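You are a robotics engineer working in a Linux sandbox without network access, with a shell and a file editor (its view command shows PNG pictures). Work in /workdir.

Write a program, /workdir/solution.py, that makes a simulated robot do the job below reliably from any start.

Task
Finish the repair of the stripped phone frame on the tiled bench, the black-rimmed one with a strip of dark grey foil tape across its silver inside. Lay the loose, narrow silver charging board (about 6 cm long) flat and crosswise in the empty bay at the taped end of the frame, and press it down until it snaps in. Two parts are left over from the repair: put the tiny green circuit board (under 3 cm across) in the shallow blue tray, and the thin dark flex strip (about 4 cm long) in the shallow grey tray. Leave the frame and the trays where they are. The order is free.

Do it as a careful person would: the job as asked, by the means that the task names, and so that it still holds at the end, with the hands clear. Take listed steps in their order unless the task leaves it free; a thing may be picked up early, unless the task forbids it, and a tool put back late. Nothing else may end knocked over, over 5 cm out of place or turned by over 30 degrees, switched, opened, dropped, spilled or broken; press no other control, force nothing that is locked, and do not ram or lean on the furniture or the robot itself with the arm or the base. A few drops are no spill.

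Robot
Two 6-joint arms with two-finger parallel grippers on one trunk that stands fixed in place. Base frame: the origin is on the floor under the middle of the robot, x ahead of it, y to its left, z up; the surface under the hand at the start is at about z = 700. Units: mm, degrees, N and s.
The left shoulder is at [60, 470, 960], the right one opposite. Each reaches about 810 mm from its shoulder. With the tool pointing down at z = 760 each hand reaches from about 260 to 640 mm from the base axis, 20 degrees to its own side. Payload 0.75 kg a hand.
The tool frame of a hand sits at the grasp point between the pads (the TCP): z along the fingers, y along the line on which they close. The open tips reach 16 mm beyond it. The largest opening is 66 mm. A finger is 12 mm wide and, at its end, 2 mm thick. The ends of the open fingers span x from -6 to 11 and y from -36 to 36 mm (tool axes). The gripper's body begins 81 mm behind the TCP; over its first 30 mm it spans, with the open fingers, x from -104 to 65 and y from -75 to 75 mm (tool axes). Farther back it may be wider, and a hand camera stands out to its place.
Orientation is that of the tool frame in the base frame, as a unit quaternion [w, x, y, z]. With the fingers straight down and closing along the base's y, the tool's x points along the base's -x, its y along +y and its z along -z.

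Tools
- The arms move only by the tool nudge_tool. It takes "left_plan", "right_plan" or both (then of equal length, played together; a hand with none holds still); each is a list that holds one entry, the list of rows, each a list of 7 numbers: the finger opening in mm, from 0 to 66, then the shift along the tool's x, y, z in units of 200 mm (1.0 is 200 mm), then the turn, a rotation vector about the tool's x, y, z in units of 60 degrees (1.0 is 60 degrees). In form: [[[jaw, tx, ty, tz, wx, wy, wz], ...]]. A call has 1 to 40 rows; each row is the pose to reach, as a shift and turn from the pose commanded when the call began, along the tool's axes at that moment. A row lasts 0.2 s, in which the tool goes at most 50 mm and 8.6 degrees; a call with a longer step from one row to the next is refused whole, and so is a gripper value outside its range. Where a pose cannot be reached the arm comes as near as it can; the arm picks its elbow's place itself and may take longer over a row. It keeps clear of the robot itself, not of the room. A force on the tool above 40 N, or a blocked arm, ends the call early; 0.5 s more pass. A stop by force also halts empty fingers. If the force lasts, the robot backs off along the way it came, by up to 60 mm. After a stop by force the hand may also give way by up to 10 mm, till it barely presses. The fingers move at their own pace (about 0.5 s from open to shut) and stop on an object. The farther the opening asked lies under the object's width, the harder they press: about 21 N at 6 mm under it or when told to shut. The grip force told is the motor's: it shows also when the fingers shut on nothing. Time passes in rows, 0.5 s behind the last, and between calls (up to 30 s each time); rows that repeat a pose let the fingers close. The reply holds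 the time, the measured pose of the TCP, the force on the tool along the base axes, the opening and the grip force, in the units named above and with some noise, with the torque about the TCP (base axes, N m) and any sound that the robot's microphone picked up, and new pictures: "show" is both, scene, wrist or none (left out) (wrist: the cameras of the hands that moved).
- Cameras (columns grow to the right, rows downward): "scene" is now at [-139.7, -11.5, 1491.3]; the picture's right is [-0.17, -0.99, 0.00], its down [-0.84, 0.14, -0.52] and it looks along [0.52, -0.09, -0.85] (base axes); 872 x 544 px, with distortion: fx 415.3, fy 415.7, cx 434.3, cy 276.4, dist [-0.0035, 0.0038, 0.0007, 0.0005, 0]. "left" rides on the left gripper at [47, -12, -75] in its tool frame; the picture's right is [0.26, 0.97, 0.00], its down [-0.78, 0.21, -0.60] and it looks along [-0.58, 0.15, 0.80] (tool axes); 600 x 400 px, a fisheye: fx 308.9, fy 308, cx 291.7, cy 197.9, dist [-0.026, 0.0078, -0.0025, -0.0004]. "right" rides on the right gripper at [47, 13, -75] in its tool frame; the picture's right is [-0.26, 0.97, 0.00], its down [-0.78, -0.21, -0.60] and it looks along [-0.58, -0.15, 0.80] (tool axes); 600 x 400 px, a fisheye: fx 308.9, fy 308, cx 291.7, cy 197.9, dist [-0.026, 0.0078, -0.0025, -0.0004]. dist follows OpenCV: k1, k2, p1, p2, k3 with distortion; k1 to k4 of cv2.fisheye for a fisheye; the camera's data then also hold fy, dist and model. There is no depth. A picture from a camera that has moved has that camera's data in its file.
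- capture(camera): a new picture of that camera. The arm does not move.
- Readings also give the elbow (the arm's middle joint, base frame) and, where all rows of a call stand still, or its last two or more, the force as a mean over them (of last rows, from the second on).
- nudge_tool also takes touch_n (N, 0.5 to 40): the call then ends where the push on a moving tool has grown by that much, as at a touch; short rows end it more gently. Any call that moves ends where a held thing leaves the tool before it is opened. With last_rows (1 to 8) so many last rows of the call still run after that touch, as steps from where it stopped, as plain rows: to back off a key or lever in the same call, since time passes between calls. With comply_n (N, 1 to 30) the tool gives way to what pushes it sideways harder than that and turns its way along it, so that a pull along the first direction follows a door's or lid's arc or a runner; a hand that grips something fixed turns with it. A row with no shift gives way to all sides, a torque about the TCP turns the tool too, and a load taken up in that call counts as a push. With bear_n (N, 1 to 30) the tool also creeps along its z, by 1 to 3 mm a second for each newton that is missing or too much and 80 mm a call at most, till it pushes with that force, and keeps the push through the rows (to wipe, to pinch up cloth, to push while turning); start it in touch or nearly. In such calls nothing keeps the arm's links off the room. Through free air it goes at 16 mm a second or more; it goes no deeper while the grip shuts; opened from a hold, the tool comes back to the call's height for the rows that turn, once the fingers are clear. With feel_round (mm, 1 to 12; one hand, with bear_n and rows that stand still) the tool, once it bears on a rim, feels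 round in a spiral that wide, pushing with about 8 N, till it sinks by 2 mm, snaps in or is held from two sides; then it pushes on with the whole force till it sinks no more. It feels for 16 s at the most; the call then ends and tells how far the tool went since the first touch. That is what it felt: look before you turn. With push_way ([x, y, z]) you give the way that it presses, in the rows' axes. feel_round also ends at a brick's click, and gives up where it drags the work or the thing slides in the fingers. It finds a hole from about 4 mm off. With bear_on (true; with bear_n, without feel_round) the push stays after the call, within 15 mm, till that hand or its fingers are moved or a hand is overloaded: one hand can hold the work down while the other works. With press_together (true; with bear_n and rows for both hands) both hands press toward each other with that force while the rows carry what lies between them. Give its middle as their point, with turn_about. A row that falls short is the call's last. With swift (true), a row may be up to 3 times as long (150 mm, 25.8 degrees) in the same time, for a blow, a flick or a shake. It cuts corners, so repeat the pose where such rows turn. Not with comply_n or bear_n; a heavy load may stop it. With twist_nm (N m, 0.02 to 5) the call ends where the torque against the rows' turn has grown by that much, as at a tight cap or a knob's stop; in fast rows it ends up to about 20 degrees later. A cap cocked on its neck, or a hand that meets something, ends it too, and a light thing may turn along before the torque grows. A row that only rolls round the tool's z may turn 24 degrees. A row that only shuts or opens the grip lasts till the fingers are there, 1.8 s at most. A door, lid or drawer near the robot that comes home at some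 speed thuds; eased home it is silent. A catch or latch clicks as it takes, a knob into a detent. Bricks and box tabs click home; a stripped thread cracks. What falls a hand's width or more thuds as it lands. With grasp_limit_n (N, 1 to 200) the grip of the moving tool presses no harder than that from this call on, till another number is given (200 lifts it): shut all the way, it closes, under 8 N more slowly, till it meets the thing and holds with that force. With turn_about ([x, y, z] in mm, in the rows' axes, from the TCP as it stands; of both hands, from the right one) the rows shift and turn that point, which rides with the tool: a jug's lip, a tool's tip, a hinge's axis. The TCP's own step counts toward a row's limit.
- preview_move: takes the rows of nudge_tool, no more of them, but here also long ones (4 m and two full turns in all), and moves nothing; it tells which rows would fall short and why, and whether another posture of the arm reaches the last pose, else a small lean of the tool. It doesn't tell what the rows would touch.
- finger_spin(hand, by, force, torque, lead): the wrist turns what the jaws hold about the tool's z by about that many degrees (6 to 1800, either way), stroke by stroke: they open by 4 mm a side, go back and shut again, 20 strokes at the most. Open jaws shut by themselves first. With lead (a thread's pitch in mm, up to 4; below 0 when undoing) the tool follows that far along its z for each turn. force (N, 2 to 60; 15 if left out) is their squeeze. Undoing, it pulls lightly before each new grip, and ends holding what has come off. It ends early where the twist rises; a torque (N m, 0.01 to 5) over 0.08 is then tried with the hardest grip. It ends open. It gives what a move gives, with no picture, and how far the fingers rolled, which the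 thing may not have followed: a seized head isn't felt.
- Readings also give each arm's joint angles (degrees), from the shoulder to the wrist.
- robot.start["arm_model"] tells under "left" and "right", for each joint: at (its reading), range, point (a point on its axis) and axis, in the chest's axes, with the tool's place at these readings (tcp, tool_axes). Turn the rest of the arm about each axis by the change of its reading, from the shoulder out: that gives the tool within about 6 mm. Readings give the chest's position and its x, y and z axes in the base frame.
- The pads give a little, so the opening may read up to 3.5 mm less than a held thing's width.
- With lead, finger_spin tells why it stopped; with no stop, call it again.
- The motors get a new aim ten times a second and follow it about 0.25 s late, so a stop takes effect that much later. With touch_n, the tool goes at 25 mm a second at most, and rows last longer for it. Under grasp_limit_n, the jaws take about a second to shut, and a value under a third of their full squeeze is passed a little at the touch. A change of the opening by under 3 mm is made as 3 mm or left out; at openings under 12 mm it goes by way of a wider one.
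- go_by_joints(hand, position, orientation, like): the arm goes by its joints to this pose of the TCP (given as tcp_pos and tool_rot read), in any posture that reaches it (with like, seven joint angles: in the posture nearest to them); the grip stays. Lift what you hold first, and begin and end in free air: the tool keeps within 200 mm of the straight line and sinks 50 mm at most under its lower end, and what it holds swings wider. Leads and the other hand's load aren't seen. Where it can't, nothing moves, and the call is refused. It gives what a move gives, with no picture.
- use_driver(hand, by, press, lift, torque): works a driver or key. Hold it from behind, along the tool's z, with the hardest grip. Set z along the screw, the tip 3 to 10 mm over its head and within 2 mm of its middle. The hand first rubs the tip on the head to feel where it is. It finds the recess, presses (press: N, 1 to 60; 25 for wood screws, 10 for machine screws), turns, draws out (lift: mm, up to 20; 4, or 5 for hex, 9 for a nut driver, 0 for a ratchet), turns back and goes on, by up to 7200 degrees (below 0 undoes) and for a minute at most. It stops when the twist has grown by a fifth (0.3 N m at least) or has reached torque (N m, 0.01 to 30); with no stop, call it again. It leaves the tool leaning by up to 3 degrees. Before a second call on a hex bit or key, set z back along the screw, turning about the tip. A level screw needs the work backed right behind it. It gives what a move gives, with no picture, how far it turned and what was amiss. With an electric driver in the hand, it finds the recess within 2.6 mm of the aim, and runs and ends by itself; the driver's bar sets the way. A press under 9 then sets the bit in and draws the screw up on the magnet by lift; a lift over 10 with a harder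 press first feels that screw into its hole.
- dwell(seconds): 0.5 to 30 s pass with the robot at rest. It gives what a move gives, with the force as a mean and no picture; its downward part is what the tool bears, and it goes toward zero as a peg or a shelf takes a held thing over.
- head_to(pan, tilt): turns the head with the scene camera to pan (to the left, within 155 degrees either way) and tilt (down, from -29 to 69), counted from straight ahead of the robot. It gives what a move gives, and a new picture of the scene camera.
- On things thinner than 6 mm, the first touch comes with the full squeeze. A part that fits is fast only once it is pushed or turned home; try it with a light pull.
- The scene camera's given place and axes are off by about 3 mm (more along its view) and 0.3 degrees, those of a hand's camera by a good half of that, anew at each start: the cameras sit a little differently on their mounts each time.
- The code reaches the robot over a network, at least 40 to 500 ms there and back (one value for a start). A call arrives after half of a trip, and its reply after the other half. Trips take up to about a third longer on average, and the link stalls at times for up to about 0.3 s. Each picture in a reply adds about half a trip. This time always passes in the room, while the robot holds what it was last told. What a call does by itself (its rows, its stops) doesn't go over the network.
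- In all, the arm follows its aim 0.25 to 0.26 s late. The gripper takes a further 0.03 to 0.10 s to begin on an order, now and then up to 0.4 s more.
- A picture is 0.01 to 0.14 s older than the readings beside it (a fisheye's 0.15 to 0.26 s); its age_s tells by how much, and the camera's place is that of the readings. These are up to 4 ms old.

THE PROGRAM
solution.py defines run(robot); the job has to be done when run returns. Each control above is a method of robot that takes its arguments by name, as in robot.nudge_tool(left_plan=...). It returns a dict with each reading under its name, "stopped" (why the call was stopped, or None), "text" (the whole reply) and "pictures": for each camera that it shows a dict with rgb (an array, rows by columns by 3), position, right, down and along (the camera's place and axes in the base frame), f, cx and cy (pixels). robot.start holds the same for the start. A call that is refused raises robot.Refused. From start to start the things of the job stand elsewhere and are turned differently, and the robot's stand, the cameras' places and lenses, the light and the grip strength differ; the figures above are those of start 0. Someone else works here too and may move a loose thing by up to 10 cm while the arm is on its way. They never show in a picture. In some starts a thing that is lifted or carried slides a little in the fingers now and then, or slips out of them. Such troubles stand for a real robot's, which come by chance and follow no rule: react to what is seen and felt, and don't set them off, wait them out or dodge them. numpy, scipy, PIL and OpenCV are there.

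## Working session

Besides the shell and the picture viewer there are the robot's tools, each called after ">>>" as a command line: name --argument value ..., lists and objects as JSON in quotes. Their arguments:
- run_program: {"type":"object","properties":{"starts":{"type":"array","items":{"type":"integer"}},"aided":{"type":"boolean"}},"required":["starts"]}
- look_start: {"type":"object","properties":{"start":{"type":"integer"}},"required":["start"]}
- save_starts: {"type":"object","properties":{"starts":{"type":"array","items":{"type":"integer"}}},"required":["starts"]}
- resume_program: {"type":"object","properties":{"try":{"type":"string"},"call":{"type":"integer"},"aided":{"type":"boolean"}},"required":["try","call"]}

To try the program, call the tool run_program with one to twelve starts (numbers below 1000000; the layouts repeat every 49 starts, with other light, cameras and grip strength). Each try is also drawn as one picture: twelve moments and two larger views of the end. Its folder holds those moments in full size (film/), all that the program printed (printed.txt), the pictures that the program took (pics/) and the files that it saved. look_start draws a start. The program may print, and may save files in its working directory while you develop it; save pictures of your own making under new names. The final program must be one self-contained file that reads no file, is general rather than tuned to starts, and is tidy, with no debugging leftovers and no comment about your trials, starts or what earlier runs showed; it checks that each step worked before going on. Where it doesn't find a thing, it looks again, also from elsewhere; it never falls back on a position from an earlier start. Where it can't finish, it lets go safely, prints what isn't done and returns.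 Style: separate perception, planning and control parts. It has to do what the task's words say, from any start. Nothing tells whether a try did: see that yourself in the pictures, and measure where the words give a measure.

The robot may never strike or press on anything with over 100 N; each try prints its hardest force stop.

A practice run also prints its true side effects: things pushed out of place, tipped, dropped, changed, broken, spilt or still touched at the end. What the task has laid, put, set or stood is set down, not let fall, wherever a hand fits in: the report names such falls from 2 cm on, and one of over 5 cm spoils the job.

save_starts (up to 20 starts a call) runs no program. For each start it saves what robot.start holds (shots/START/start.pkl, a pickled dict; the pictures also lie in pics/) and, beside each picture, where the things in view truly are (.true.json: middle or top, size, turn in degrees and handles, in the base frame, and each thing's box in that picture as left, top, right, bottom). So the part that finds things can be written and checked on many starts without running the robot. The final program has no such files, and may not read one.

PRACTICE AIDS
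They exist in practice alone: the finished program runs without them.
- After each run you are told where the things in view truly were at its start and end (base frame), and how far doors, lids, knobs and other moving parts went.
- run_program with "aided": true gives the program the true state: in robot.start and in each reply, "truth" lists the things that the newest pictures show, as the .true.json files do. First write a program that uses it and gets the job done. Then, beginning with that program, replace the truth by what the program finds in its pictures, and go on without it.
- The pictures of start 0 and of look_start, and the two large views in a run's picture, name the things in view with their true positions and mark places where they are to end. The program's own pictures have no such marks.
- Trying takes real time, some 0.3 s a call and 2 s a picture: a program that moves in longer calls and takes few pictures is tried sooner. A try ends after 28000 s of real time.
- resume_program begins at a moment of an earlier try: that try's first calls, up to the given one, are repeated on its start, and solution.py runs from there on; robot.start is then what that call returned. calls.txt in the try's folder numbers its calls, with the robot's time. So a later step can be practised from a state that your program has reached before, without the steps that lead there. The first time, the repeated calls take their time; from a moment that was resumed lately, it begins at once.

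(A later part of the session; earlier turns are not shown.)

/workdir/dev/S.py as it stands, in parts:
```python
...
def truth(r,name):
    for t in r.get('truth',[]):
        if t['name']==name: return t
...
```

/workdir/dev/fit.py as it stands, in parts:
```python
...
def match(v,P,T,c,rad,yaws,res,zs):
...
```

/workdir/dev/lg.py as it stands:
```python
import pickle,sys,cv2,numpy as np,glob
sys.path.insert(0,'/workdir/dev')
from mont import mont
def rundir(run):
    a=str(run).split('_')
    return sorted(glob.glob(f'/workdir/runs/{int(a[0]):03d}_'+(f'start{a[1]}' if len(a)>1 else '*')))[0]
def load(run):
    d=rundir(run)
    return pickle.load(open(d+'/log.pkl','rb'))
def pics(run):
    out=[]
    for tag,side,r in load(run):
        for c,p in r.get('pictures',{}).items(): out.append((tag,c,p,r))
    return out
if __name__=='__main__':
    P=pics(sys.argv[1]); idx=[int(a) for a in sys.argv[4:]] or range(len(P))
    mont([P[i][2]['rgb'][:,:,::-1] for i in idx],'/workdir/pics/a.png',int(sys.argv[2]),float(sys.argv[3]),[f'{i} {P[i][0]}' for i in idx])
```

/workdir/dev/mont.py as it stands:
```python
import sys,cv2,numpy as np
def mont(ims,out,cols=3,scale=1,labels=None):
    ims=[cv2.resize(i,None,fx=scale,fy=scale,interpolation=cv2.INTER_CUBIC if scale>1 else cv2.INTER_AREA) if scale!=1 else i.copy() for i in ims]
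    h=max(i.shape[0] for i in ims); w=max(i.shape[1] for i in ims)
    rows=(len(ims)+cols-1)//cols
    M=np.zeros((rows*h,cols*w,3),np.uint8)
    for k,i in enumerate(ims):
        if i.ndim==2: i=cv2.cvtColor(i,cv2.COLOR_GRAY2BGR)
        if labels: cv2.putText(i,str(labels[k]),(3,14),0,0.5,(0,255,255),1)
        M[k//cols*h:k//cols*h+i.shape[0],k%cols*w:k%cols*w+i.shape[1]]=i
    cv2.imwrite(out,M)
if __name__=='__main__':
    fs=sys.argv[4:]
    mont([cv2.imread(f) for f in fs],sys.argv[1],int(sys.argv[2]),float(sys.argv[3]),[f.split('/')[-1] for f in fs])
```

```bash
cd /workdir && cat > dev/trials.py <<'E'
import sys,re; sys.path.insert(0,'/workdir/dev')
from S import *
run=sys.argv[1]; L=load(run); last={}
for l in open(rundir(run)+'/say.txt'):
    m=re.match(r'\[(\d+)\] TRIAL (\S+)\s+(.*)',l)
    if not m: continue
    i=int(m[1]); n={'green':'small circuit board','flex':'black flex strip','charg':'charging board'}[m[2]]
    t=None
    for j in range(i,min(i+6,len(L))):
        if 'pictures' in L[j][2] and L[j][2]['pictures'] and truth(L[j][2],n): t=truth(L[j][2],n); break
    if t is None: print(i,m[2],'unseen',m[3][:40]); continue
    c=np.array(t['centre']); d=np.linalg.norm(c-last.get(n,c)); last[n]=c
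    if d>4: print(i,m[2],'moved',round(d),c,t['yaw'],m[3][:110])
E
python3 dev/trials.py 14_15; echo; python3 dev/trials.py 14_52
```

```text
35 green moved 13 [314. 177. 701.] -7.0 lim5 0 -1.2 12 z=-0.19 y=-0.3 roll=-1.32 stage=close why=force
54 green moved 6 [317. 183. 701.] -8.0 pos1.5 3 -1.2 0 z=0.32 y=-0.6 roll=-1.27 stage=close why=left
72 green moved 5 [322. 183. 701.] -7.0 full 8 1.2 0 z=0.26 y=0.3 roll=1.2 stage=lift gap=21.6 F=28.6 z2=0.16 why=left
82 green moved 8 [330. 181. 701.] -8.0 pos3 0 -1.2 12 z=0.49 y=0.2 roll=-1.08 stage=lift gap=21.9 F=13.1 z2=0.39 why=left
122 green moved 4 [338. 179. 701.] -11.0 full 3 0.0 12 z=0.11 y=0.4 roll=-0.02 stage=OK gap=21.6 F=28.8 z2=0.12 gap2=21.6 F2=29.2 t=([708.0, 709.0], 0)
132 green moved 4 [342. 178. 701.] -11.0 lim5 3 1.2 0 z=-0.1 y=-0.3 roll=1.09 stage=lift gap=22.4 F=5.0 z2=0.12 why=left
153 green moved 4 [344. 176. 701.] -13.0 lim5 8 -1.2 12 z=0.23 y=-0.3 roll=-1.52 stage=lift gap=22.3 F=5.3 z2=-0.07 why=left
162 green moved 4 [343. 180. 701.] -16.0 pos1.5 0 -1.2 12 z=0.3 y=0.7 roll=-1.19 stage=lift gap=21.9 F=7.1 z2=0.5 why=left
224 green moved 4 [346. 173. 701.] -26.0 full 3 0.0 0 z=-0.39 y=0.0 roll=0.03 stage=lift gap=21.7 F=28.7 z2=-0.27 why=left
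245 green unseen full 3 1.2 12 z=0.29 y=0.0 roll=1.11 sta
326 flex moved 4 [ 376. -234.  701.] -39.0 pos1.5 0 1.2 0 z=1.4 y=1.3 roll=1.52 stage=lift gap=5.4 F=6.3 z2=1.39 why=left
356 flex moved 9 [ 372. -224.  701.] -40.0 lim5 3 -1.2 0 z=1.69 y=-1.8 roll=-1.24 stage=OK gap=5.3 F=5.8 z2=1.6 gap2=5.3 F2=5.6 t=([708.0, 711.0], 2)
395 flex unseen full 8 1.2 12 z=1.57 y=0.3 roll=1.1 stag

33 green moved 28 [340. 273. 701.] -138.0 lim5 3 0.0 0 z=-0.32 y=0.6 roll=0.35 stage=empty gap=0.0 F=25.8 z2=-0.52 gap2=0.0 F2=25.7 t=([700.0, 701.0], 0
43 green moved 12 [345. 262. 701.] -129.0 pos3 0 0.0 0 z=-0.49 y=-0.2 roll=0.11 stage=lift gap=21.8 F=15.7 z2=-0.2 why=left
59 green moved 16 [332. 252. 701.] -129.0 full 8 1.2 0 z=-0.46 y=-1.4 roll=0.86 stage=empty gap=0.0 F=24.8 z2=0.13 gap2=0.0 F2=24.5 t=([700.0, 701.0], 0
81 green moved 9 [329. 241. 701.] -138.0 full 0 1.2 0 z=-0.17 y=0.2 roll=1.3 stage=empty gap=0.0 F=23.3 z2=4.21 gap2=0.0 F2=23.2 t=([700.0, 701.0], 0)
92 green moved 6 [324. 238. 701.] -138.0 pos3 8 0.0 12 z=-0.34 y=-0.2 roll=-0.02 stage=OK gap=21.4 F=4.5 z2=-0.33 gap2=20.0 F2=0.1 t=([700.0, 701.0], 0
103 green moved 5 [320. 235. 701.] -138.0 pos3 8 0.0 12 z=-0.25 y=-0.2 roll=0.09 stage=OK gap=21.1 F=5.5 z2=-0.26 gap2=19.4 F2=0.1 t=([700.0, 701.0], 0)
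121 green moved 6 [312. 231. 701.] -138.0 full 8 1.2 12 z=-0.5 y=-0.1 roll=1.25 stage=empty gap=0.0 F=25.7 z2=0.5 gap2=0.0 F2=25.5 t=([700.0, 701.0], 0)
140 green moved 19 [294. 225. 701.] -131.0 lim5 8 1.2 0 z=-0.29 y=-1.5 roll=0.92 stage=empty gap=24.1 F=3.3 z2=-0.39 gap2=0.0 F2=18.5 t=([700.0, 701.0], 
150 green moved 6 [289. 228. 701.] -136.0 pos1.5 0 -1.2 12 z=0.07 y=0.8 roll=-1.01 stage=close why=left
301 green unseen lim5 0 -1.2 0 z=13.05 y=-1.0 roll=-0.51 
341 flex moved 8 [ 283. -159.  701.] 125.0 pos3 0 1.2 12 z=1.83 y=0.3 roll=1.13 stage=close why=force
353 flex moved 28 [ 289. -186.  701.] 124.0 pos1.5 8 -1.2 0 z=1.15 y=-0.6 roll=-1.55 stage=close why=left
363 flex moved 21 [ 294. -206.  701.] 124.0 pos1.5 3 0.0 0 z=1.22 y=-0.8 roll=-0.42 stage=close why=left
387 flex moved 19 [ 289. -225.  701.] 121.0 pos3 0 0.0 12 z=1.3 y=-0.5 roll=0.14 stage=OK gap=3.6 F=0.1 z2=1.8 gap2=3.6 F2=0.0 t=([700.0, 701.0], 0)
399 flex moved 14 [ 290. -239.  701.] 121.0 pos1.5 3 1.2 0 z=1.28 y=-0.0 roll=1.25 stage=lift gap=5.5 F=5.0 z2=0.98 why=left
410 flex moved 6 [ 284. -240.  701.] 122.0 lim5 3 1.2 0 z=1.4 y=-0.5 roll=0.96 stage=empty gap=10.3 F=4.3 z2=1.38 gap2=0.0 F2=25.6 t=([700.0, 701.0], 0)
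421 flex moved 7 [ 291. -239.  701.] 122.0 lim5 0 -1.2 12 z=1.59 y=-0.1 roll=-1.07 stage=close why=force
432 flex unseen pos3 0 0.0 0 z=0.88 y=0.1 roll=-0.05 sta
```

```bash
cd /workdir && ls && wc -l src/*.py dev/*.py && cat build.sh && cat dev/say.sh && ls runs
```

```text
__pycache__
build.sh
dev
pics
runs
shots
solution.py
src
start0
tab.py
    52 src/a_head.py
   160 src/b_shapes.py
   329 src/c_percept.py
   110 src/d_kin.py
   169 src/e_plan.py
   140 src/f_control.py
   323 src/g_job.py
    31 dev/S.py
  1283 dev/_all.py
    83 dev/ba.py
    39 dev/base.py
    37 dev/cam.py
    27 dev/dbg.py
    39 dev/e1.py
    32 dev/e2.py
    23 dev/e3.py
    29 dev/e4.py
    36 dev/e5.py
    69 dev/edge.py
    62 dev/fit.py
    12 dev/h.py
    42 dev/jm.py
    30 dev/kin.py
    17 dev/lg.py
     4 dev/main.py
    14 dev/mont.py
    12 dev/t.py
    12 dev/t2.py
     8 dev/t3.py
    13 dev/t4.py
    13 dev/trials.py
    18 dev/views.py
  3268 total
#!/bin/sh
cd /workdir; cat src/[a-g]_*.py dev/dbg.py $1 > solution.py; python3 -m py_compile solution.py
#!/bin/sh
# say.sh RUN_START [grep -v pattern]
d=$(python3 -c "import sys;sys.path.insert(0,'/workdir/dev');import glob;a='$1'.split('_');print(sorted(glob.glob(f'/workdir/runs/{int(a[0]):03d}_'+(f'start{a[1]}' if len(a)>1 else '*')))[0])")
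grep -v "${2:-survey\|likeness\|\] move}" $d/say.txt | sed -e "s/Hold(side='\(.\)[a-z]*', grip=Grip(x=[^,]*, y=[^,]*, z=[^,]*, yaw=\([^,]*\),[^)]*)/\1 g\2/" -e 's/  */ /g' | cut -c1-200
002_start0
003_start0
004_start17
005_start15
005_start7
006_start3
007_start15
008_start15
009_start15
009_start4
010_start15
011_start15
012_start3
013_start15
013_start3
014_start15
014_start52
```

```bash
cd /workdir && cat src/a_head.py src/b_shapes.py src/d_kin.py
```

```text
"""Finish the phone repair: snap the charging board into the frame and sort the two left-over parts.

Units are mm, degrees and N. Places are in the base frame, with the bench as a level plane.
The file has five parts: geometry, shapes, perception, planning and control; the job comes last.
"""
from dataclasses import dataclass, replace
from itertools import product

import cv2
import numpy as np
from scipy.ndimage import map_coordinates
from scipy.spatial.transform import Rotation

BENCH_Z = 700.0
TIP = np.array([3.8, 0.0, 16.0])   # middle between the fingers' ends, in the tool frame
TIP_HALF = 4.9                     # half the length of a finger's end along the tool's x
UP = np.array([0.0, 0.0, 1.0])


# ------------------------------------------------------------------ geometry

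def turn(vector):
    """Rotation matrix of a rotation vector in degrees."""
    return cv2.Rodrigues(np.radians(np.asarray(vector, float)))[0]


def turn_vector(rot):
    return Rotation.from_matrix(rot).as_rotvec(degrees=True)


def yawed(angle):
    return turn([0.0, 0.0, angle])


def heading(angle):
    return yawed(angle)[:, 0]


def wrap(angle, period=360.0):
    return (angle + period / 2) % period - period / 2


def hand_rotation(yaw, lean=0.0):
    """Fingers down, closing across the heading yaw; lean tips them forward along that heading."""
    return yawed(yaw) @ turn([0.0, -lean, 0.0]) @ np.diag([-1.0, 1.0, -1.0])


def tip_drop(lean):
    """How far the lowest corner of a leaning finger lies under the middle of its end."""
    return TIP_HALF * abs(np.sin(np.radians(lean)))


# ------------------------------------------------------------------ shapes

class Shape:
    """What a thing looks like from above, in its own frame.

    paint lists polygons with their colours as shares of the bench's colour, the outline first.
    edges lists straight edges as (start, end, foot, top), each with the darker side on its left:
    an upright wall that shows its foot to a camera on its bright side and its top to any other.
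    """

    def __init__(self, name, height, paint, edges=(), spacing=1.0, period=360.0):
        self.name, self.height, self.paint, self.period = name, height, paint, period
        self.outline = np.array(paint[0][0], float)
        self.radius = np.linalg.norm(self.outline, axis=1).max()
        rows = []
        for start, end, foot, top in edges:
            start, end = np.array(start, float), np.array(end, float)
            length = np.linalg.norm(end - start)
            count = max(1, round(length / spacing))
            for part in (np.arange(count) + 0.8) / (count + 0.6):
                rows.append([*(start + part * (end - start)), *((end - start) / length), foot, top])
        rows = np.array(rows).reshape(-1, 6)
        self.spots, self.ways, self.foot, self.top = rows[:, :2], rows[:, 2:4], rows[:, 4], rows[:, 5]

    def corners(self):
        return np.array([(x, y, z) for x, y in self.outline for z in (0.0, self.height)])

    def drawing(self, yaw, step, half, ground):
        """The thing turned by yaw on a plain ground, and the cells that it covers."""
        size = 2 * half + 1
        colours, cover = np.full((4 * size, 4 * size, 3), ground, np.float32), np.zeros((4 * size, 4 * size), np.float32)
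        for corners, colour in self.paint:
            cells = 4 * (np.array(corners) @ yawed(yaw)[:2, :2].T / step + half) + 1.5
            cv2.fillPoly(colours, [np.round(16 * cells).astype(np.int32)], colour, shift=4)
            cv2.fillPoly(cover, [np.round(16 * cells).astype(np.int32)], 1.0, shift=4)
        return [cv2.resize(image, (size, size), interpolation=cv2.INTER_AREA) for image in (colours, cover)]

    def edges(self, eye):
        """Points on the edges as an eye in the thing's frame sees them, and their directions."""
        to_eye = eye[:2] - self.spots
        outside = to_eye[:, 0] * self.ways[:, 1] - to_eye[:, 1] * self.ways[:, 0] > 0
        points = np.column_stack([self.spots, np.where(outside, self.foot, self.top)])
        return points, np.column_stack([self.ways, np.zeros(len(points))])


def ring(corners, foot, top):
    """The edges of a dark polygon whose corners run anticlockwise."""
    return [(a, b, foot, top) for a, b in zip(corners, corners[1:] + corners[:1])]


def box(x0, x1, y0, y1):
    return [(x0, y0), (x1, y0), (x1, y1), (x0, y1)]


def disc(x, y, radius):
    return [(x + radius * np.cos(angle), y + radius * np.sin(angle)) for angle in np.arange(6) * np.pi / 3]


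def rounded(half_x, half_y, cut):
    x, y = half_x - cut, half_y - cut
    return [(-x, -half_y), (x, -half_y), (half_x, -y), (half_x, y), (x, half_y), (-x, half_y), (-half_x, y), (-half_x, -y)]


def notched(inset):
    """The charging board's outline, drawn so far inside its edge."""
    corners = rounded(31.1 - inset, 8.05 - inset, 1.8)
    notch = [(11.5 - inset, inset - 8.05), (11.5 - inset, inset - 2.6), (20 + inset, inset - 2.6), (20 + inset, inset - 8.05)]
    return corners[:1] + notch + corners[1:]


BENCH, DARK = (1.0, 1.0, 1.0), (0.33, 0.34, 0.38)
STRIP_OUTLINE = [(-21.56, -3.16), (18.26, -3.0), (20.15, 2.36), (-17.64, 3.2)]
GREEN_OUTLINE = [(-14.61, 1.89), (-14.42, -4.93), (-8.87, -4.36), (-7.63, -9.61), (1.27, -12.67),
                 (12.34, -12.76), (12.34, 4.94), (8.93, 10.2), (-10.28, 9.47)]
BOARD_HOLES = [disc(-25.0, 3.0, 1.1), disc(24.9, 3.05, 1.1), disc(25.8, -3.4, 1.1)]
BOARD_EDGES = [((-28, -8.1), (11.6, -8.1)), ((11.6, -8.1), (11.6, -2.8)), ((11.6, -2.8), (20.2, -2.8)),
               ((20.2, -2.8), (20.2, -8.1)), ((20.2, -8.1), (28, -8.1)), ((31.05, -5.5), (31.05, 5.5)),
               ((28, 8.1), (6, 8.1)), ((-6, 8.1), (-28, 8.1)), ((-31.05, 5.5), (-31.05, -5.5))]
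PLATE_EDGES = [((10.3, -7.3), (-27, -7.3)), ((10.7, -2.5), (10.7, -6.5)), ((20.2, -2), (11.6, -2)), ((27.5, -7.25), (22, -7.25)),
               ((30, 4.5), (30, -4.5)), ((14, 7.2), (27.5, 7.2)), ((-27, 7.2), (-6, 7.2)), ((-30.2, -4.5), (-30.2, 4.5))]
HOLE_EDGES = [edge for hole in BOARD_HOLES for edge in ring(hole, 2.5, 2.5)]
TAPE = box(-47.0, -29.0, -28.0, 28.0)
RIM_EDGES = [((-68, -36.2), (68, -36.2)), ((75.2, -28), (75.2, 28)), ((68, 36.2), (-52, 36.2)), ((-75.2, -5), (-75.2, -28))]

STRIP = Shape("flex strip", 1.3, [(STRIP_OUTLINE, DARK), (box(-17.5, -13, -1.7, 1.3), (1.0, 0.85, 0.5))],
              ring(STRIP_OUTLINE, 0.0, 1.3))
GREEN = Shape("green board", 1.2,
              [(GREEN_OUTLINE, (0.4, 0.55, 0.35)), (box(-6.5, 0, -6.5, -1), DARK), (box(2, 9.5, -10, -2), DARK),
               (box(-6.3, -3, 2.5, 5.3), (1.0, 1.0, 1.0))], ring(GREEN_OUTLINE, 0.0, 1.2))
BOARD = Shape("charging board", 4.0,
              [(notched(0), (0.42, 0.45, 0.48)), (notched(0.9), (0.78, 0.83, 0.92)),
               (box(-22.5, -10, -3.7, 6.5), (1.0, 1.05, 1.15)), (box(-4.3, 4, 0.7, 7.7), (1.0, 1.05, 1.15)),
               (box(6, 12.7, 5, 8), DARK)] + [(hole, DARK) for hole in BOARD_HOLES],
              [(a, b, 0.0, 1.25) for a, b in BOARD_EDGES] + HOLE_EDGES, 1.2)
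BOARD_FACE = Shape("charging board's face", 4.0, BOARD.paint, [(a, b, 1.1, 1.1) for a, b in PLATE_EDGES] + 2 * HOLE_EDGES, 1.2)
FRAME = Shape("phone frame", 4.6,
              [(rounded(75.2, 36.2, 4), DARK), (rounded(72.5, 33.5, 3), (0.95, 1.05, 1.1)),
               (box(-75.2, -52, -2, 36.2), (1.0, 1.05, 1.1)), (TAPE, DARK), (box(28, 72, -33, 33), (0.7, 0.77, 0.8))],
              ring(TAPE, 1.45, 1.45) * 2 + [(a, b, 0.0, 4.6) for a, b in RIM_EDGES], 4.0)
BLUE_TRAY = Shape("blue tray", 24.0, [(rounded(97, 67, 6), (0.15, 0.35, 0.65)), (rounded(86, 56, 4), (0.3, 0.65, 1.25))],
                  period=180.0)
GREY_TRAY = Shape("grey tray", 24.0, [(rounded(97, 67, 6), (0.5, 0.55, 0.62)), (rounded(86, 56, 4), (0.95, 1.05, 1.3))],
                  period=180.0)
CAN = Shape("can", 136.0, [(rounded(27, 27, 12), (0.8, 0.2, 0.2))])


class Fingers:
    """The outline of both fingertips at one opening, in the tool frame."""

    def __init__(self, gap):
        self.gap = gap

    def edges(self, eye):
        points, ways = [], []
        for side in (1, -1):
            y = self.gap / 2
            lines = [((8.7, y, 16), (-1.1, y, 16)), ((11.7, y + 8.4, 1), (8.7, y + 2.1, 16))]
            if abs(side * y - eye[1]) > 8:
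                lines.append(((-1.1, y, 16), (-6.3, y + 1.4, 1)))
            for start, end in np.array(lines) * [1, side, 1]:
                points.append(start + np.linspace(0.12, 0.88, 10)[:, None] * (end - start))
                ways.append(np.tile(side * (end - start) / np.linalg.norm(end - start), (10, 1)))
        return np.vstack(points), np.vstack(ways)

    def solids(self):
        """Corners of convex bodies that cover the fingers."""
        y = self.gap / 2
        blade = [(8.7, y, 16), (-1.1, y, 16), (8.7, y + 2.1, 16), (-1.1, y + 2.1, 16),
                 (19, y + 23, -34), (19, y + 2, -34), (-18.5, y + 4, -34), (-18.5, y + 23, -34)]
        root = [(x, y + out, z) for x in (-30, 21) for out in (2, 33) for z in (-36, -70)]
        return [np.array(body, float) * [1, side, 1] for body in (blade, root) for side in (1, -1)]


@dataclass
class Place:
    """Where a thing lies: its origin, its heading and the height of its underside."""
    shape: Shape
    x: float
    y: float
    yaw: float
    z: float = BENCH_Z

    @property
    def origin(self):
        return np.array([self.x, self.y, self.z])

    def point(self, x=0.0, y=0.0, z=0.0):
        return self.origin + yawed(self.yaw) @ [x, y, z]

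    def local(self, points):
        return (np.asarray(points, float) - self.origin) @ yawed(self.yaw)

    def clearance(self, points):
        """Level distance from points to the thing's bounding box; negative inside it."""
        low, high = self.shape.outline.min(0), self.shape.outline.max(0)
        local = self.local(points)[..., :2]
        over = np.maximum(low - local, local - high)
        return np.linalg.norm(np.maximum(over, 0), axis=-1) + np.minimum(over.max(-1), 0)


# ------------------------------------------------------------------ planning

class Trouble(Exception):
    """A step did not work out."""


class Lost(Trouble):
    """A thing is not where it was."""

    def __init__(self, shape):
        super().__init__(f"the {shape.name} is not where it was")
        self.shape = shape


class Chain:
    """Kinematics of one arm, from its six moving joints to the fingertips."""

    MOVING = [0, 1, 3, 4, 5, 6]
    WRIST = 200.0   # from the wrist to the fingertips

    def __init__(self, side, start):
        model = start["arm_model"][side]
        chest, frame = np.array(start["chest position"]), np.array(start["chest axes"]).T
        self.home = np.array(model["at"])[self.MOVING]
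        self.limits = np.array(model["range"])[self.MOVING]
        self.points = np.array(model["point"])[self.MOVING] @ frame.T + chest
        axes = np.array(model["axis"])[self.MOVING] @ frame.T
        self.axes = axes / np.linalg.norm(axes, axis=1, keepdims=True)
        self.rot = Rotation.from_matrix(frame @ np.array(model["tool_axes"]).T).as_matrix()
        self.tip = frame @ model["tcp"] + chest + self.rot @ TIP
        self.shoulder = self.points[1]

    def links(self, joints):
        """Each joint's axis and a point on it, the fingertips' place and the tool's rotation."""
        rot, shift, axes, points = np.eye(3), np.zeros(3), [], []
        for axis, point, angle in zip(self.axes, self.points, joints - self.home):
            axes.append(rot @ axis)
            points.append(rot @ point + shift)
            step = turn(axis * angle)
            shift, rot = shift + rot @ (point - step @ point), rot @ step
        return np.array(axes), np.array(points), rot @ self.tip + shift, rot @ self.rot

    def forward(self, joints):
        """The fingertips' place, the tool's rotation, and their slopes per degree of each joint."""
        axes, points, tip, rot = self.links(joints)
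        return tip, rot, np.vstack([np.radians(np.cross(axes, tip - points)).T, axes.T])

    def softness(self, joints):
        """How far each joint sags from its aim under the arm's weight, and how far it lags by friction."""
        axes, points, tip, _ = self.links(joints)
        wrist, hand = (np.cross(end - points, -UP / 1000) for end in (points[4], tip))
        wrist, hand = (axes * wrist).sum(1), (axes * hand).sum(1)
        sag = wrist * [0, 1.33, 1.25, 0, 0, 0] + hand * [0, 1.8, 0, 2.5, 0.9, 0]
        return sag, np.abs(wrist) * [0, 1.46, 0.47, 0, 0, 0] + [0.12, 0.45, 0.28, 0.10, 0.11, 0.15]

    def inverse(self, tip, rot, seed):
        """The joint angles next to seed that reach the pose, or None."""
        joints = np.array(seed, float)
        for _ in range(40):
            at, facing, slopes = self.forward(joints)
            miss = np.r_[tip - at, turn_vector(rot @ facing.T)]
            if np.abs(miss).max() < 2e-3:
                return joints
            step = np.linalg.solve(slopes.T @ slopes + 1e-3 * np.eye(6), slopes.T @ miss)
            joints += step * min(1.0, 15 / np.abs(step).max())
        return None

    def posture(self, tip, rot):
        """The elbow-up joint angles for a pose with the fingers roughly down, or None."""
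        at, facing, _ = self.forward(self.home)
        bearing = [np.degrees(np.arctan2(*(point - self.shoulder)[1::-1])) for point in (at, tip)]
        seed = np.array([self.home[0] + self.axes[0, 2] * wrap(bearing[1] - bearing[0]), 40, 90, 0, 50, 0])
        facing = self.forward(seed)[1]
        seed[5] = np.sign(self.axes[5] @ self.rot[:, 2]) * np.degrees(
            np.arctan2(rot[:, 0] @ facing[:, 1], rot[:, 0] @ facing[:, 0]))
        joints = self.inverse(tip, rot, seed)
        if joints is not None:
            joints[5] = wrap(joints[5])
        return joints

    def straight(self, joints, tip, rot, pace=16.0):
        """Joint angles along the fingertips' straight way to a pose, the given ones first."""
        goal = self.posture(tip, rot)
        if goal is None:
            raise Trouble("a pose is out of the arm's reach")
        start, facing, _ = self.forward(joints)
        count = int(max(np.linalg.norm(tip - start) / pace, np.abs(goal - joints)[3:].max() / 5.0,
                        np.linalg.norm(turn_vector(rot @ facing.T)) / 5.0)) + 1
        way = [joints]
        for part in np.arange(1, count + 1) / count:
            blend = joints + part * (goal - joints)
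            exact = self.inverse(start + part * (tip - start), self.forward(blend)[1], blend)
            way.append(blend if exact is None else exact)
        return np.array(way)

    def rows(self, joints, others):
        """How many rows it takes from one set of joint angles to another."""
        (tip, rot, _), (to_tip, to_rot, _) = self.forward(joints), self.forward(others)
        return 1 + int(max(np.linalg.norm(to_tip - tip) / 40, np.linalg.norm(turn_vector(to_rot @ rot.T)) / 7.5))

    def stretch(self, tip, rot):
        """The distance from the shoulder to the wrist."""
        return np.linalg.norm(tip - self.WRIST * rot[:, 2] - self.shoulder)

    def spare(self, tip, rot):
        """How many degrees the joint nearest to a limit has left in a pose; negative out of reach."""
        joints = self.posture(tip, rot)
        return -1.0 if joints is None else min((joints - self.limits[:, 0]).min(), (self.limits[:, 1] - joints).min())
```

```bash
cd /workdir && cat src/c_percept.py
```

```text
# ------------------------------------------------------------------ perception

NOISE = 0.03   # contrast that the bare bench shows
WORK_MIDDLE, WORK_RADIUS, WORK_X = np.array([420.0, 0.0]), 460.0, (190.0, 680.0)


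@dataclass(frozen=True)
class Sign:
    """How a thing is told: the grid step and least likeness for a hand camera and for the head camera,
    and the least share of its edges that must match."""
    step: float
    likeness: float
    far_step: float
    far_likeness: float
    matched: float = 0.0


SIGNS = {STRIP: Sign(1.0, 0.5, 2.0, 0.55, 0.65), GREEN: Sign(1.0, 0.5, 2.0, 0.5, 0.65), BOARD: Sign(1.0, 0.35, 2.0, 0.3, 0.68),
         FRAME: Sign(2.0, 0.35, 3.0, 0.5, 0.55), BLUE_TRAY: Sign(4.0, 0.35, 5.0, 0.45), GREY_TRAY: Sign(4.0, 0.35, 5.0, 0.4)}
TRAYS = (BLUE_TRAY, GREY_TRAY)
LARGE = (*TRAYS, FRAME)


class Picture:
    """One camera picture with its lens model and the camera's pose as the robot tells it."""

    def __init__(self, data):
        self.rgb = np.asarray(data["rgb"])
        self.grey = cv2.GaussianBlur(self.rgb.astype(np.float32).mean(2), (0, 0), 0.7)
        self.eye = np.array(data["position"], float)
        axes = np.array([data["right"], data["down"], data["along"]], float).T
        self.axes = Rotation.from_matrix(axes).as_matrix()
        self.focal = np.array([data["f"], data.get("fy", data["f"])])
        self.centre = np.array([data["cx"], data["cy"]])
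        self.dist = np.array(data["dist"], float)
        self.fisheye = data["model"] == "fisheye"
        self.hidden = np.zeros(self.grey.shape, np.uint8)
        if self.fisheye:
            rows, cols = np.indices(self.grey.shape)
            self.hidden[np.hypot(cols - self.centre[0], rows - self.centre[1]) > 0.985 * self.focal[0]] = 1

    def lens(self, points):
        """Pixels of points given in the camera's own frame."""
        x, y, z, k = points[..., 0], points[..., 1], points[..., 2], self.dist
        if self.fisheye:
            radius = np.maximum(np.hypot(x, y), 1e-9)
            angle = np.arctan2(radius, z)
            gain = angle * np.polyval([*k[3::-1], 1.0], angle ** 2) / radius
            u, v = x * gain, y * gain
        else:
            x, y = x / np.maximum(z, 1.0), y / np.maximum(z, 1.0)
            square = x * x + y * y
            gain = np.polyval([k[4], k[1], k[0], 1.0], square)
            u = x * gain + 2 * k[2] * x * y + k[3] * (square + 2 * x * x)
            v = y * gain + 2 * k[3] * x * y + k[2] * (square + 2 * y * y)
        return np.stack([u, v], -1) * self.focal + self.centre

    def pixels(self, points):
        return self.lens((np.asarray(points, float) - self.eye) @ self.axes)

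    def shows(self, pixels):
        return map_coordinates(self.hidden, pixels.T[::-1], order=0, cval=1) == 0

    def hide(self, corners):
        """Mask a convex body whose corners are given in the camera's own frame."""
        parts = np.linspace(0, 1, 8)[:, None, None, None]
        wires = (corners[:, None] * parts + corners[None] * (1 - parts)).reshape(-1, 3)
        hull = cv2.convexHull(np.clip(self.lens(wires), -3000, 3000).round().astype(np.int32))
        cv2.fillConvexPoly(self.hidden, hull, 1)
        cv2.polylines(self.hidden, [hull], True, 1, 5)

    def top_view(self, middle, half, step, z):
        """The level plane at height z seen from above: colours, what is visible, and the grid's offsets."""
        offsets = np.arange(-int(half / step), int(half / step) + 1) * step
        xs, ys = np.meshgrid(middle[0] + offsets, middle[1] + offsets)
        at = self.pixels(np.dstack([xs, ys, np.full_like(xs, z)])).astype(np.float32)
        spread = np.linalg.norm(at[len(at) // 2, len(at) // 2] - at[len(at) // 2, len(at) // 2 + 1])
        colours = cv2.remap(cv2.GaussianBlur(self.rgb, (0, 0), 0.35 * spread), at, None, cv2.INTER_LINEAR)
        hidden = cv2.remap(self.hidden, at, None, cv2.INTER_NEAREST, borderValue=1)
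        return colours, cv2.dilate(hidden, np.ones((3, 3), np.uint8)) == 0, offsets

    def colours(self, points):
        """Colours at those of the points that are visible."""
        at = self.pixels(points)
        at = at[self.shows(at)].round().astype(int)
        return self.rgb[at[:, 1], at[:, 0]].astype(float)


def find_steps(picture, pixels, normals, reach):
    """Along each normal, the offset and the height of the strongest step from dark to bright."""
    offsets = np.arange(-reach - 1, reach + 1.01, 0.5)
    at = pixels[:, None] + offsets[None, :, None] * normals[:, None]
    profile = map_coordinates(picture.grey, [at[..., 1], at[..., 0]], order=1, mode="nearest")
    slope, offsets = profile[:, 2:] - profile[:, :-2], offsets[1:-1]
    best = np.argmax((slope * np.exp(-0.35 * (offsets / reach) ** 2))[:, 1:-1], 1) + 1
    before, peak, after = (slope[np.arange(len(best)), best + k] for k in (-1, 0, 1))
    shift = 0.5 * (before - after) / np.minimum(before - 2 * peak + after, -1e-6)
    return offsets[best] + 0.5 * np.clip(shift, -1, 1), np.where((peak >= before) & (peak >= after), peak, 0.0)


@dataclass
class Fit:
    values: np.ndarray
    covariance: np.ndarray
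    seen: float      # share of the shape's edge points that the picture shows
    matched: float   # share of those that lie on an edge of the picture


def fit_edges(picture, shape, pose, values, covariance, reaches):
    """Adjust values, with a Gaussian prior, until the shape's edges lie on those of the picture.

    pose(values) gives the shape's rotation and origin in the camera's frame.
    """
    prior, values, stiffness = values.copy(), values.copy(), np.linalg.inv(covariance)

    def project(trial, points):
        rot, origin = pose(trial)
        return picture.lens(points @ rot.T + origin)

    for reach in reaches:
        rot, origin = pose(values)
        points, ways = shape.edges(-rot.T @ origin)
        pixels = project(values, points)
        along = project(values, points + 0.1 * ways) - pixels
        normals = along[:, ::-1] * [-1, 1] / np.linalg.norm(along, axis=1, keepdims=True)
        offsets, heights = find_steps(picture, pixels, normals, reach)
        seen = picture.shows(pixels)
        used = seen & (heights > 2.5)
        found = pixels + offsets[:, None] * normals
        slopes = np.array([((project(values + 1e-3 * unit, points) - pixels) * normals).sum(1) / 1e-3
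                           for unit in np.eye(len(values))]).T
        scale = max(0.35, reach / 4)
        for _ in range(5):
            misses = ((project(values, points) - found) * normals).sum(1)
            weights = used / (1 + (misses / scale) ** 2) / (1.4 * scale) ** 2
            information = slopes.T @ (slopes * weights[:, None]) + stiffness
            values -= np.linalg.solve(information, slopes.T @ (weights * misses) + stiffness @ (values - prior))
    matched = (used & (np.abs(misses) < 0.7)).sum() / max(seen.sum(), 1)
    return Fit(values, np.linalg.inv(information), seen.mean(), matched)


def contrasts(colours, visible, reach):
    """Brightness and two hues of each cell against its surroundings, which takes out shade and glare."""
    mix = np.array([[1 / 3, 1 / 3, 1 / 3], [1.2, 0.0, -1.2], [-1.0, 2.0, -1.0]], np.float32)
    weight = visible.astype(np.float32)[..., None]
    values = cv2.GaussianBlur(np.log(colours + 0.08) @ mix.T, (0, 0), 0.6) * weight
    around = cv2.GaussianBlur(values, (0, 0), reach) / (cv2.GaussianBlur(weight, (0, 0), reach)[..., None] + 1e-3)
    return (values - around) * weight


def candidates(picture, shape, middle, radius, step, count, z=BENCH_Z, ground=BENCH):
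    """The places within radius of middle that look most like the shape, as (likeness, place), best first."""
    reach = max(0.12 * shape.radius / step, 2.0)
    half = int(shape.radius / step + 1.5 * reach) + 1
    yaws = np.linspace(0, shape.period, int(np.radians(shape.period) * shape.radius / (2 * step)) + 6, endpoint=False)
    colours, visible, offsets = picture.top_view(middle, radius + (half + 1) * step, step, z + 0.4 * shape.height)
    field = contrasts(colours.astype(np.float32) / 130, visible, reach)
    energy, scores = (field ** 2).sum(2) + NOISE ** 2, []
    for yaw in yaws:
        drawing, cover = shape.drawing(yaw, step, half, ground)
        zone = (cv2.GaussianBlur(cover, (0, 0), reach) > 0.06).astype(np.float32)
        pattern = contrasts(drawing, np.ones(cover.shape, bool), reach) * zone[..., None]
        scores.append(cv2.matchTemplate(field, pattern / np.linalg.norm(pattern), cv2.TM_CCORR)
                      / np.sqrt(cv2.matchTemplate(energy, zone, cv2.TM_CCORR)))
    scores, found = np.array(scores), []
    near = max(2, int(0.4 * shape.radius / step))
    for _ in range(count):
        k, row, col = np.unravel_index(scores.argmax(), scores.shape)
        place = Place(shape, middle[0] + offsets[col + half], middle[1] + offsets[row + half], yaws[k], z)
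        found.append((float(scores[k, row, col]), place))
        alike = np.abs(wrap(yaws - yaws[k], shape.period)) < 100
        scores[alike, max(0, row - near):row + near + 1, max(0, col - near):col + near + 1] = 0
    return found


class HandEye:
    """A hand camera, and the running estimate of how far the hand truly lies from its readings.

    The error is a shift of the fingertips and a turn about them. Every thing that is seen lying
    on the level bench tells the tilt and the height of the hand, and so improves it.
    """

    def __init__(self, side, start):
        picture = Picture(start["pictures"][side])
        tcp, rot = tool_reading(start, side)
        self.side = side
        self.given_eye, self.mount_axes = rot.T @ (picture.eye - tcp), rot.T @ picture.axes
        self.mount_eye, self.calibration = self.given_eye, 0.5
        self.calibrate(picture, start[side + "_finger_gap"])
        self.error = np.zeros(6)
        self.covariance = np.diag(np.square([1.0, 1.0, 5.0, 3.0, 3.0, 3.0]))
        self.last_tip = tcp

    def calibrate(self, picture, gap):
        """Find the camera's true place on the hand from the wide open fingertips; the best picture counts."""
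        fit = fit_edges(picture, Fingers(gap), lambda values: (self.mount_axes.T, -self.mount_axes.T @ values),
                        self.given_eye, np.eye(3) * 16.0, (14, 9, 5, 3, 2, 2))
        if fit.matched > self.calibration:
            self.mount_eye, self.calibration = fit.values, fit.matched

    def true_pose(self, tip, rot, error=None):
        error = self.error if error is None else error
        return tip + error[:3], turn(error[3:]) @ rot

    def read_pose(self, tip, rot):
        return tip - self.error[:3], turn(self.error[3:]).T @ rot

    def picture(self, reply):
        """The hand's picture in a reply, with the fingers masked."""
        picture, gap = Picture(reply["pictures"][self.side]), reply[self.side + "_finger_gap"]
        if gap > 60 and self.calibration < 0.8:
            self.calibrate(picture, gap)
        picture.read_rot = picture.axes @ self.mount_axes.T
        picture.read_tip = np.array(reply[self.side + "_tcp_pos"]) + picture.read_rot @ TIP
        for body in Fingers(gap).solids():
            picture.hide((body - self.mount_eye) @ self.mount_axes)
        way = np.linalg.norm(picture.read_tip - self.last_tip) / 100
        self.last_tip = picture.read_tip
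        self.covariance = self.covariance + np.diag(
            np.square([0.05, 0.05, 0.5, 0.08, 0.08, 0.1]) + way * np.square([0.1, 0.1, 1.5, 0.6, 0.6, 0.3]))
        self.aim(picture)
        return picture

    def camera_pose(self, picture, error):
        tip, rot = self.true_pose(picture.read_tip, picture.read_rot, error)
        return tip + rot @ (self.mount_eye - TIP), rot @ self.mount_axes

    def aim(self, picture):
        picture.eye, picture.axes = self.camera_pose(picture, self.error)

    def fit(self, picture, guess, reaches, slack=(8.0, 8.0, 6.0)):
        """Fit the hand's error and the place of a level thing together; nothing is kept yet."""
        def pose(values):
            eye, axes = self.camera_pose(picture, values[:6])
            return axes.T @ yawed(values[8]), axes.T @ ([values[6], values[7], guess.z] - eye)

        covariance = np.diag(np.square([0.0] * 6 + list(slack)))
        covariance[:6, :6] = self.covariance
        fit = fit_edges(picture, guess.shape, pose, np.r_[self.error, guess.x, guess.y, guess.yaw], covariance, reaches)
        return Place(guess.shape, *fit.values[6:], guess.z), fit

    def keep(self, picture, fit):
        self.error, self.covariance = fit.values[:6], fit.covariance[:6, :6]
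        self.aim(picture)

    def locate(self, picture, known, radius, ground=BENCH):
        """Where a thing lies now, given where it was last seen; None if the picture does not show it."""
        shape, sign = known.shape, SIGNS[known.shape]
        found = candidates(picture, shape, known.origin, radius, sign.step, 3, known.z, ground)
        trace('likeness', shape.name, [(round(a, 2), round(p.x), round(p.y), round(p.yaw)) for a, p in found])
        found = [place for likeness, place in found if likeness > sign.likeness]
        if not len(shape.spots):
            return found[0] if found else None
        fits = [self.fit(picture, guess, (6, 4, 3, 2, 1.5, 1.5)) for guess in found + [known]]
        place, fit = max(fits, key=lambda pair: pair[1].matched * pair[1].seen)
        trace("locate", place, "seen", fit.seen, "matched", fit.matched, fit.values[2:5], np.sqrt(np.diag(fit.covariance))[2:5])
        if fit.matched < sign.matched or fit.seen < 0.4:
            return None
        self.keep(picture, fit)
        return place

    def track_board(self, picture, rot, origin, slack):
        """Fit the charging board's pose near a given one, with slack in mm along and across it, and mask it.

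        Gives its rotation and origin, or None. Only its bright face is used, which shows on any ground.
        """
        def pose(values):
            return rot @ turn(values[3:]), origin + rot @ values[:3]

        def in_camera(values):
            facing, at = pose(values)
            return picture.axes.T @ facing, picture.axes.T @ (at - picture.eye)

        spread = np.diag(np.square([2.0, 2.0, 0.7, 2.0, 2.0, 3.0]))
        starts = sorted(product(*(np.arange(-(far // 2), far // 2 + 1) * 2.0 for far in slack)), key=np.linalg.norm)
        best = None
        for start in starts:
            fit = fit_edges(picture, BOARD_FACE, in_camera, np.r_[start, np.zeros(4)], spread, (4, 3, 2, 1.5, 1.5))
            best = fit if best is None or fit.matched > best.matched + 0.05 else best
            if best.matched > 0.75:
                break
        trace("track", best.values, np.sqrt(np.diag(best.covariance)), "seen", best.seen, "matched", best.matched)
        facing, at = in_camera(best.values)
        picture.hide(BOARD.corners() @ facing.T + at)
        return pose(best.values) if best.matched > 0.5 else None


def survey(picture):
    """The likely places of each thing in a picture of the head camera, best first."""
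    likely = {}
    for shape in (*LARGE, GREEN, STRIP, BOARD):
        sign = SIGNS[shape]
        found = candidates(picture, shape, WORK_MIDDLE, WORK_RADIUS, sign.far_step, 3 if shape in LARGE else 12)
        taken = [places[0] for other, places in likely.items() if places and other in LARGE]
        trace("survey", [(round(a, 2), round(p.x), round(p.y)) for a, p in found[:5]])
        likely[shape] = [place for likeness, place in found
                         if likeness > sign.far_likeness and WORK_X[0] < place.x < WORK_X[1]
                         and all(other.clearance(place.origin) > 0 for other in taken)
                         and (shape in LARGE or lies_free(picture, place))][:3]
    return likely


def lies_free(picture, place):
    """Whether the bright bench shows on most sides of a place."""
    around = np.array([place.origin + (place.shape.radius + 6) * heading(angle) for angle in range(0, 360, 15)])
    colours, _, _ = picture.top_view(WORK_MIDDLE, 200, 10.0, BENCH_Z)
    brightness = picture.colours(around).mean(1)
    return (brightness > 0.5 * np.percentile(colours.mean(2), 70)).sum() > 0.7 * len(around)


def find_cans(picture):
    """The places of upright red cans in a picture of the head camera."""
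    votes = []
    for height in np.linspace(-10, CAN.height - 26, 8):
        colours, visible, offsets = picture.top_view(WORK_MIDDLE, 620, 6.0, BENCH_Z + height)
        votes.append(visible & (colours[..., 0] > 1.8 * colours[..., 1:].max(2) + 5))
    score, cans = cv2.blur(np.mean(votes, 0), (7, 7)), []
    while score.max() > 0.35 and len(cans) < 3:
        row, col = np.unravel_index(score.argmax(), score.shape)
        cans.append(Place(CAN, WORK_MIDDLE[0] + offsets[col], WORK_MIDDLE[1] + offsets[row], 0.0))
        cv2.circle(score, (int(col), int(row)), 25, 0.0, -1)
    return cans


def tool_reading(reply, side):
    w, x, y, z = reply[side + "_tool_rot"]
    return np.array(reply[side + "_tcp_pos"], float), Rotation.from_quat([x, y, z, w]).as_matrix()
```

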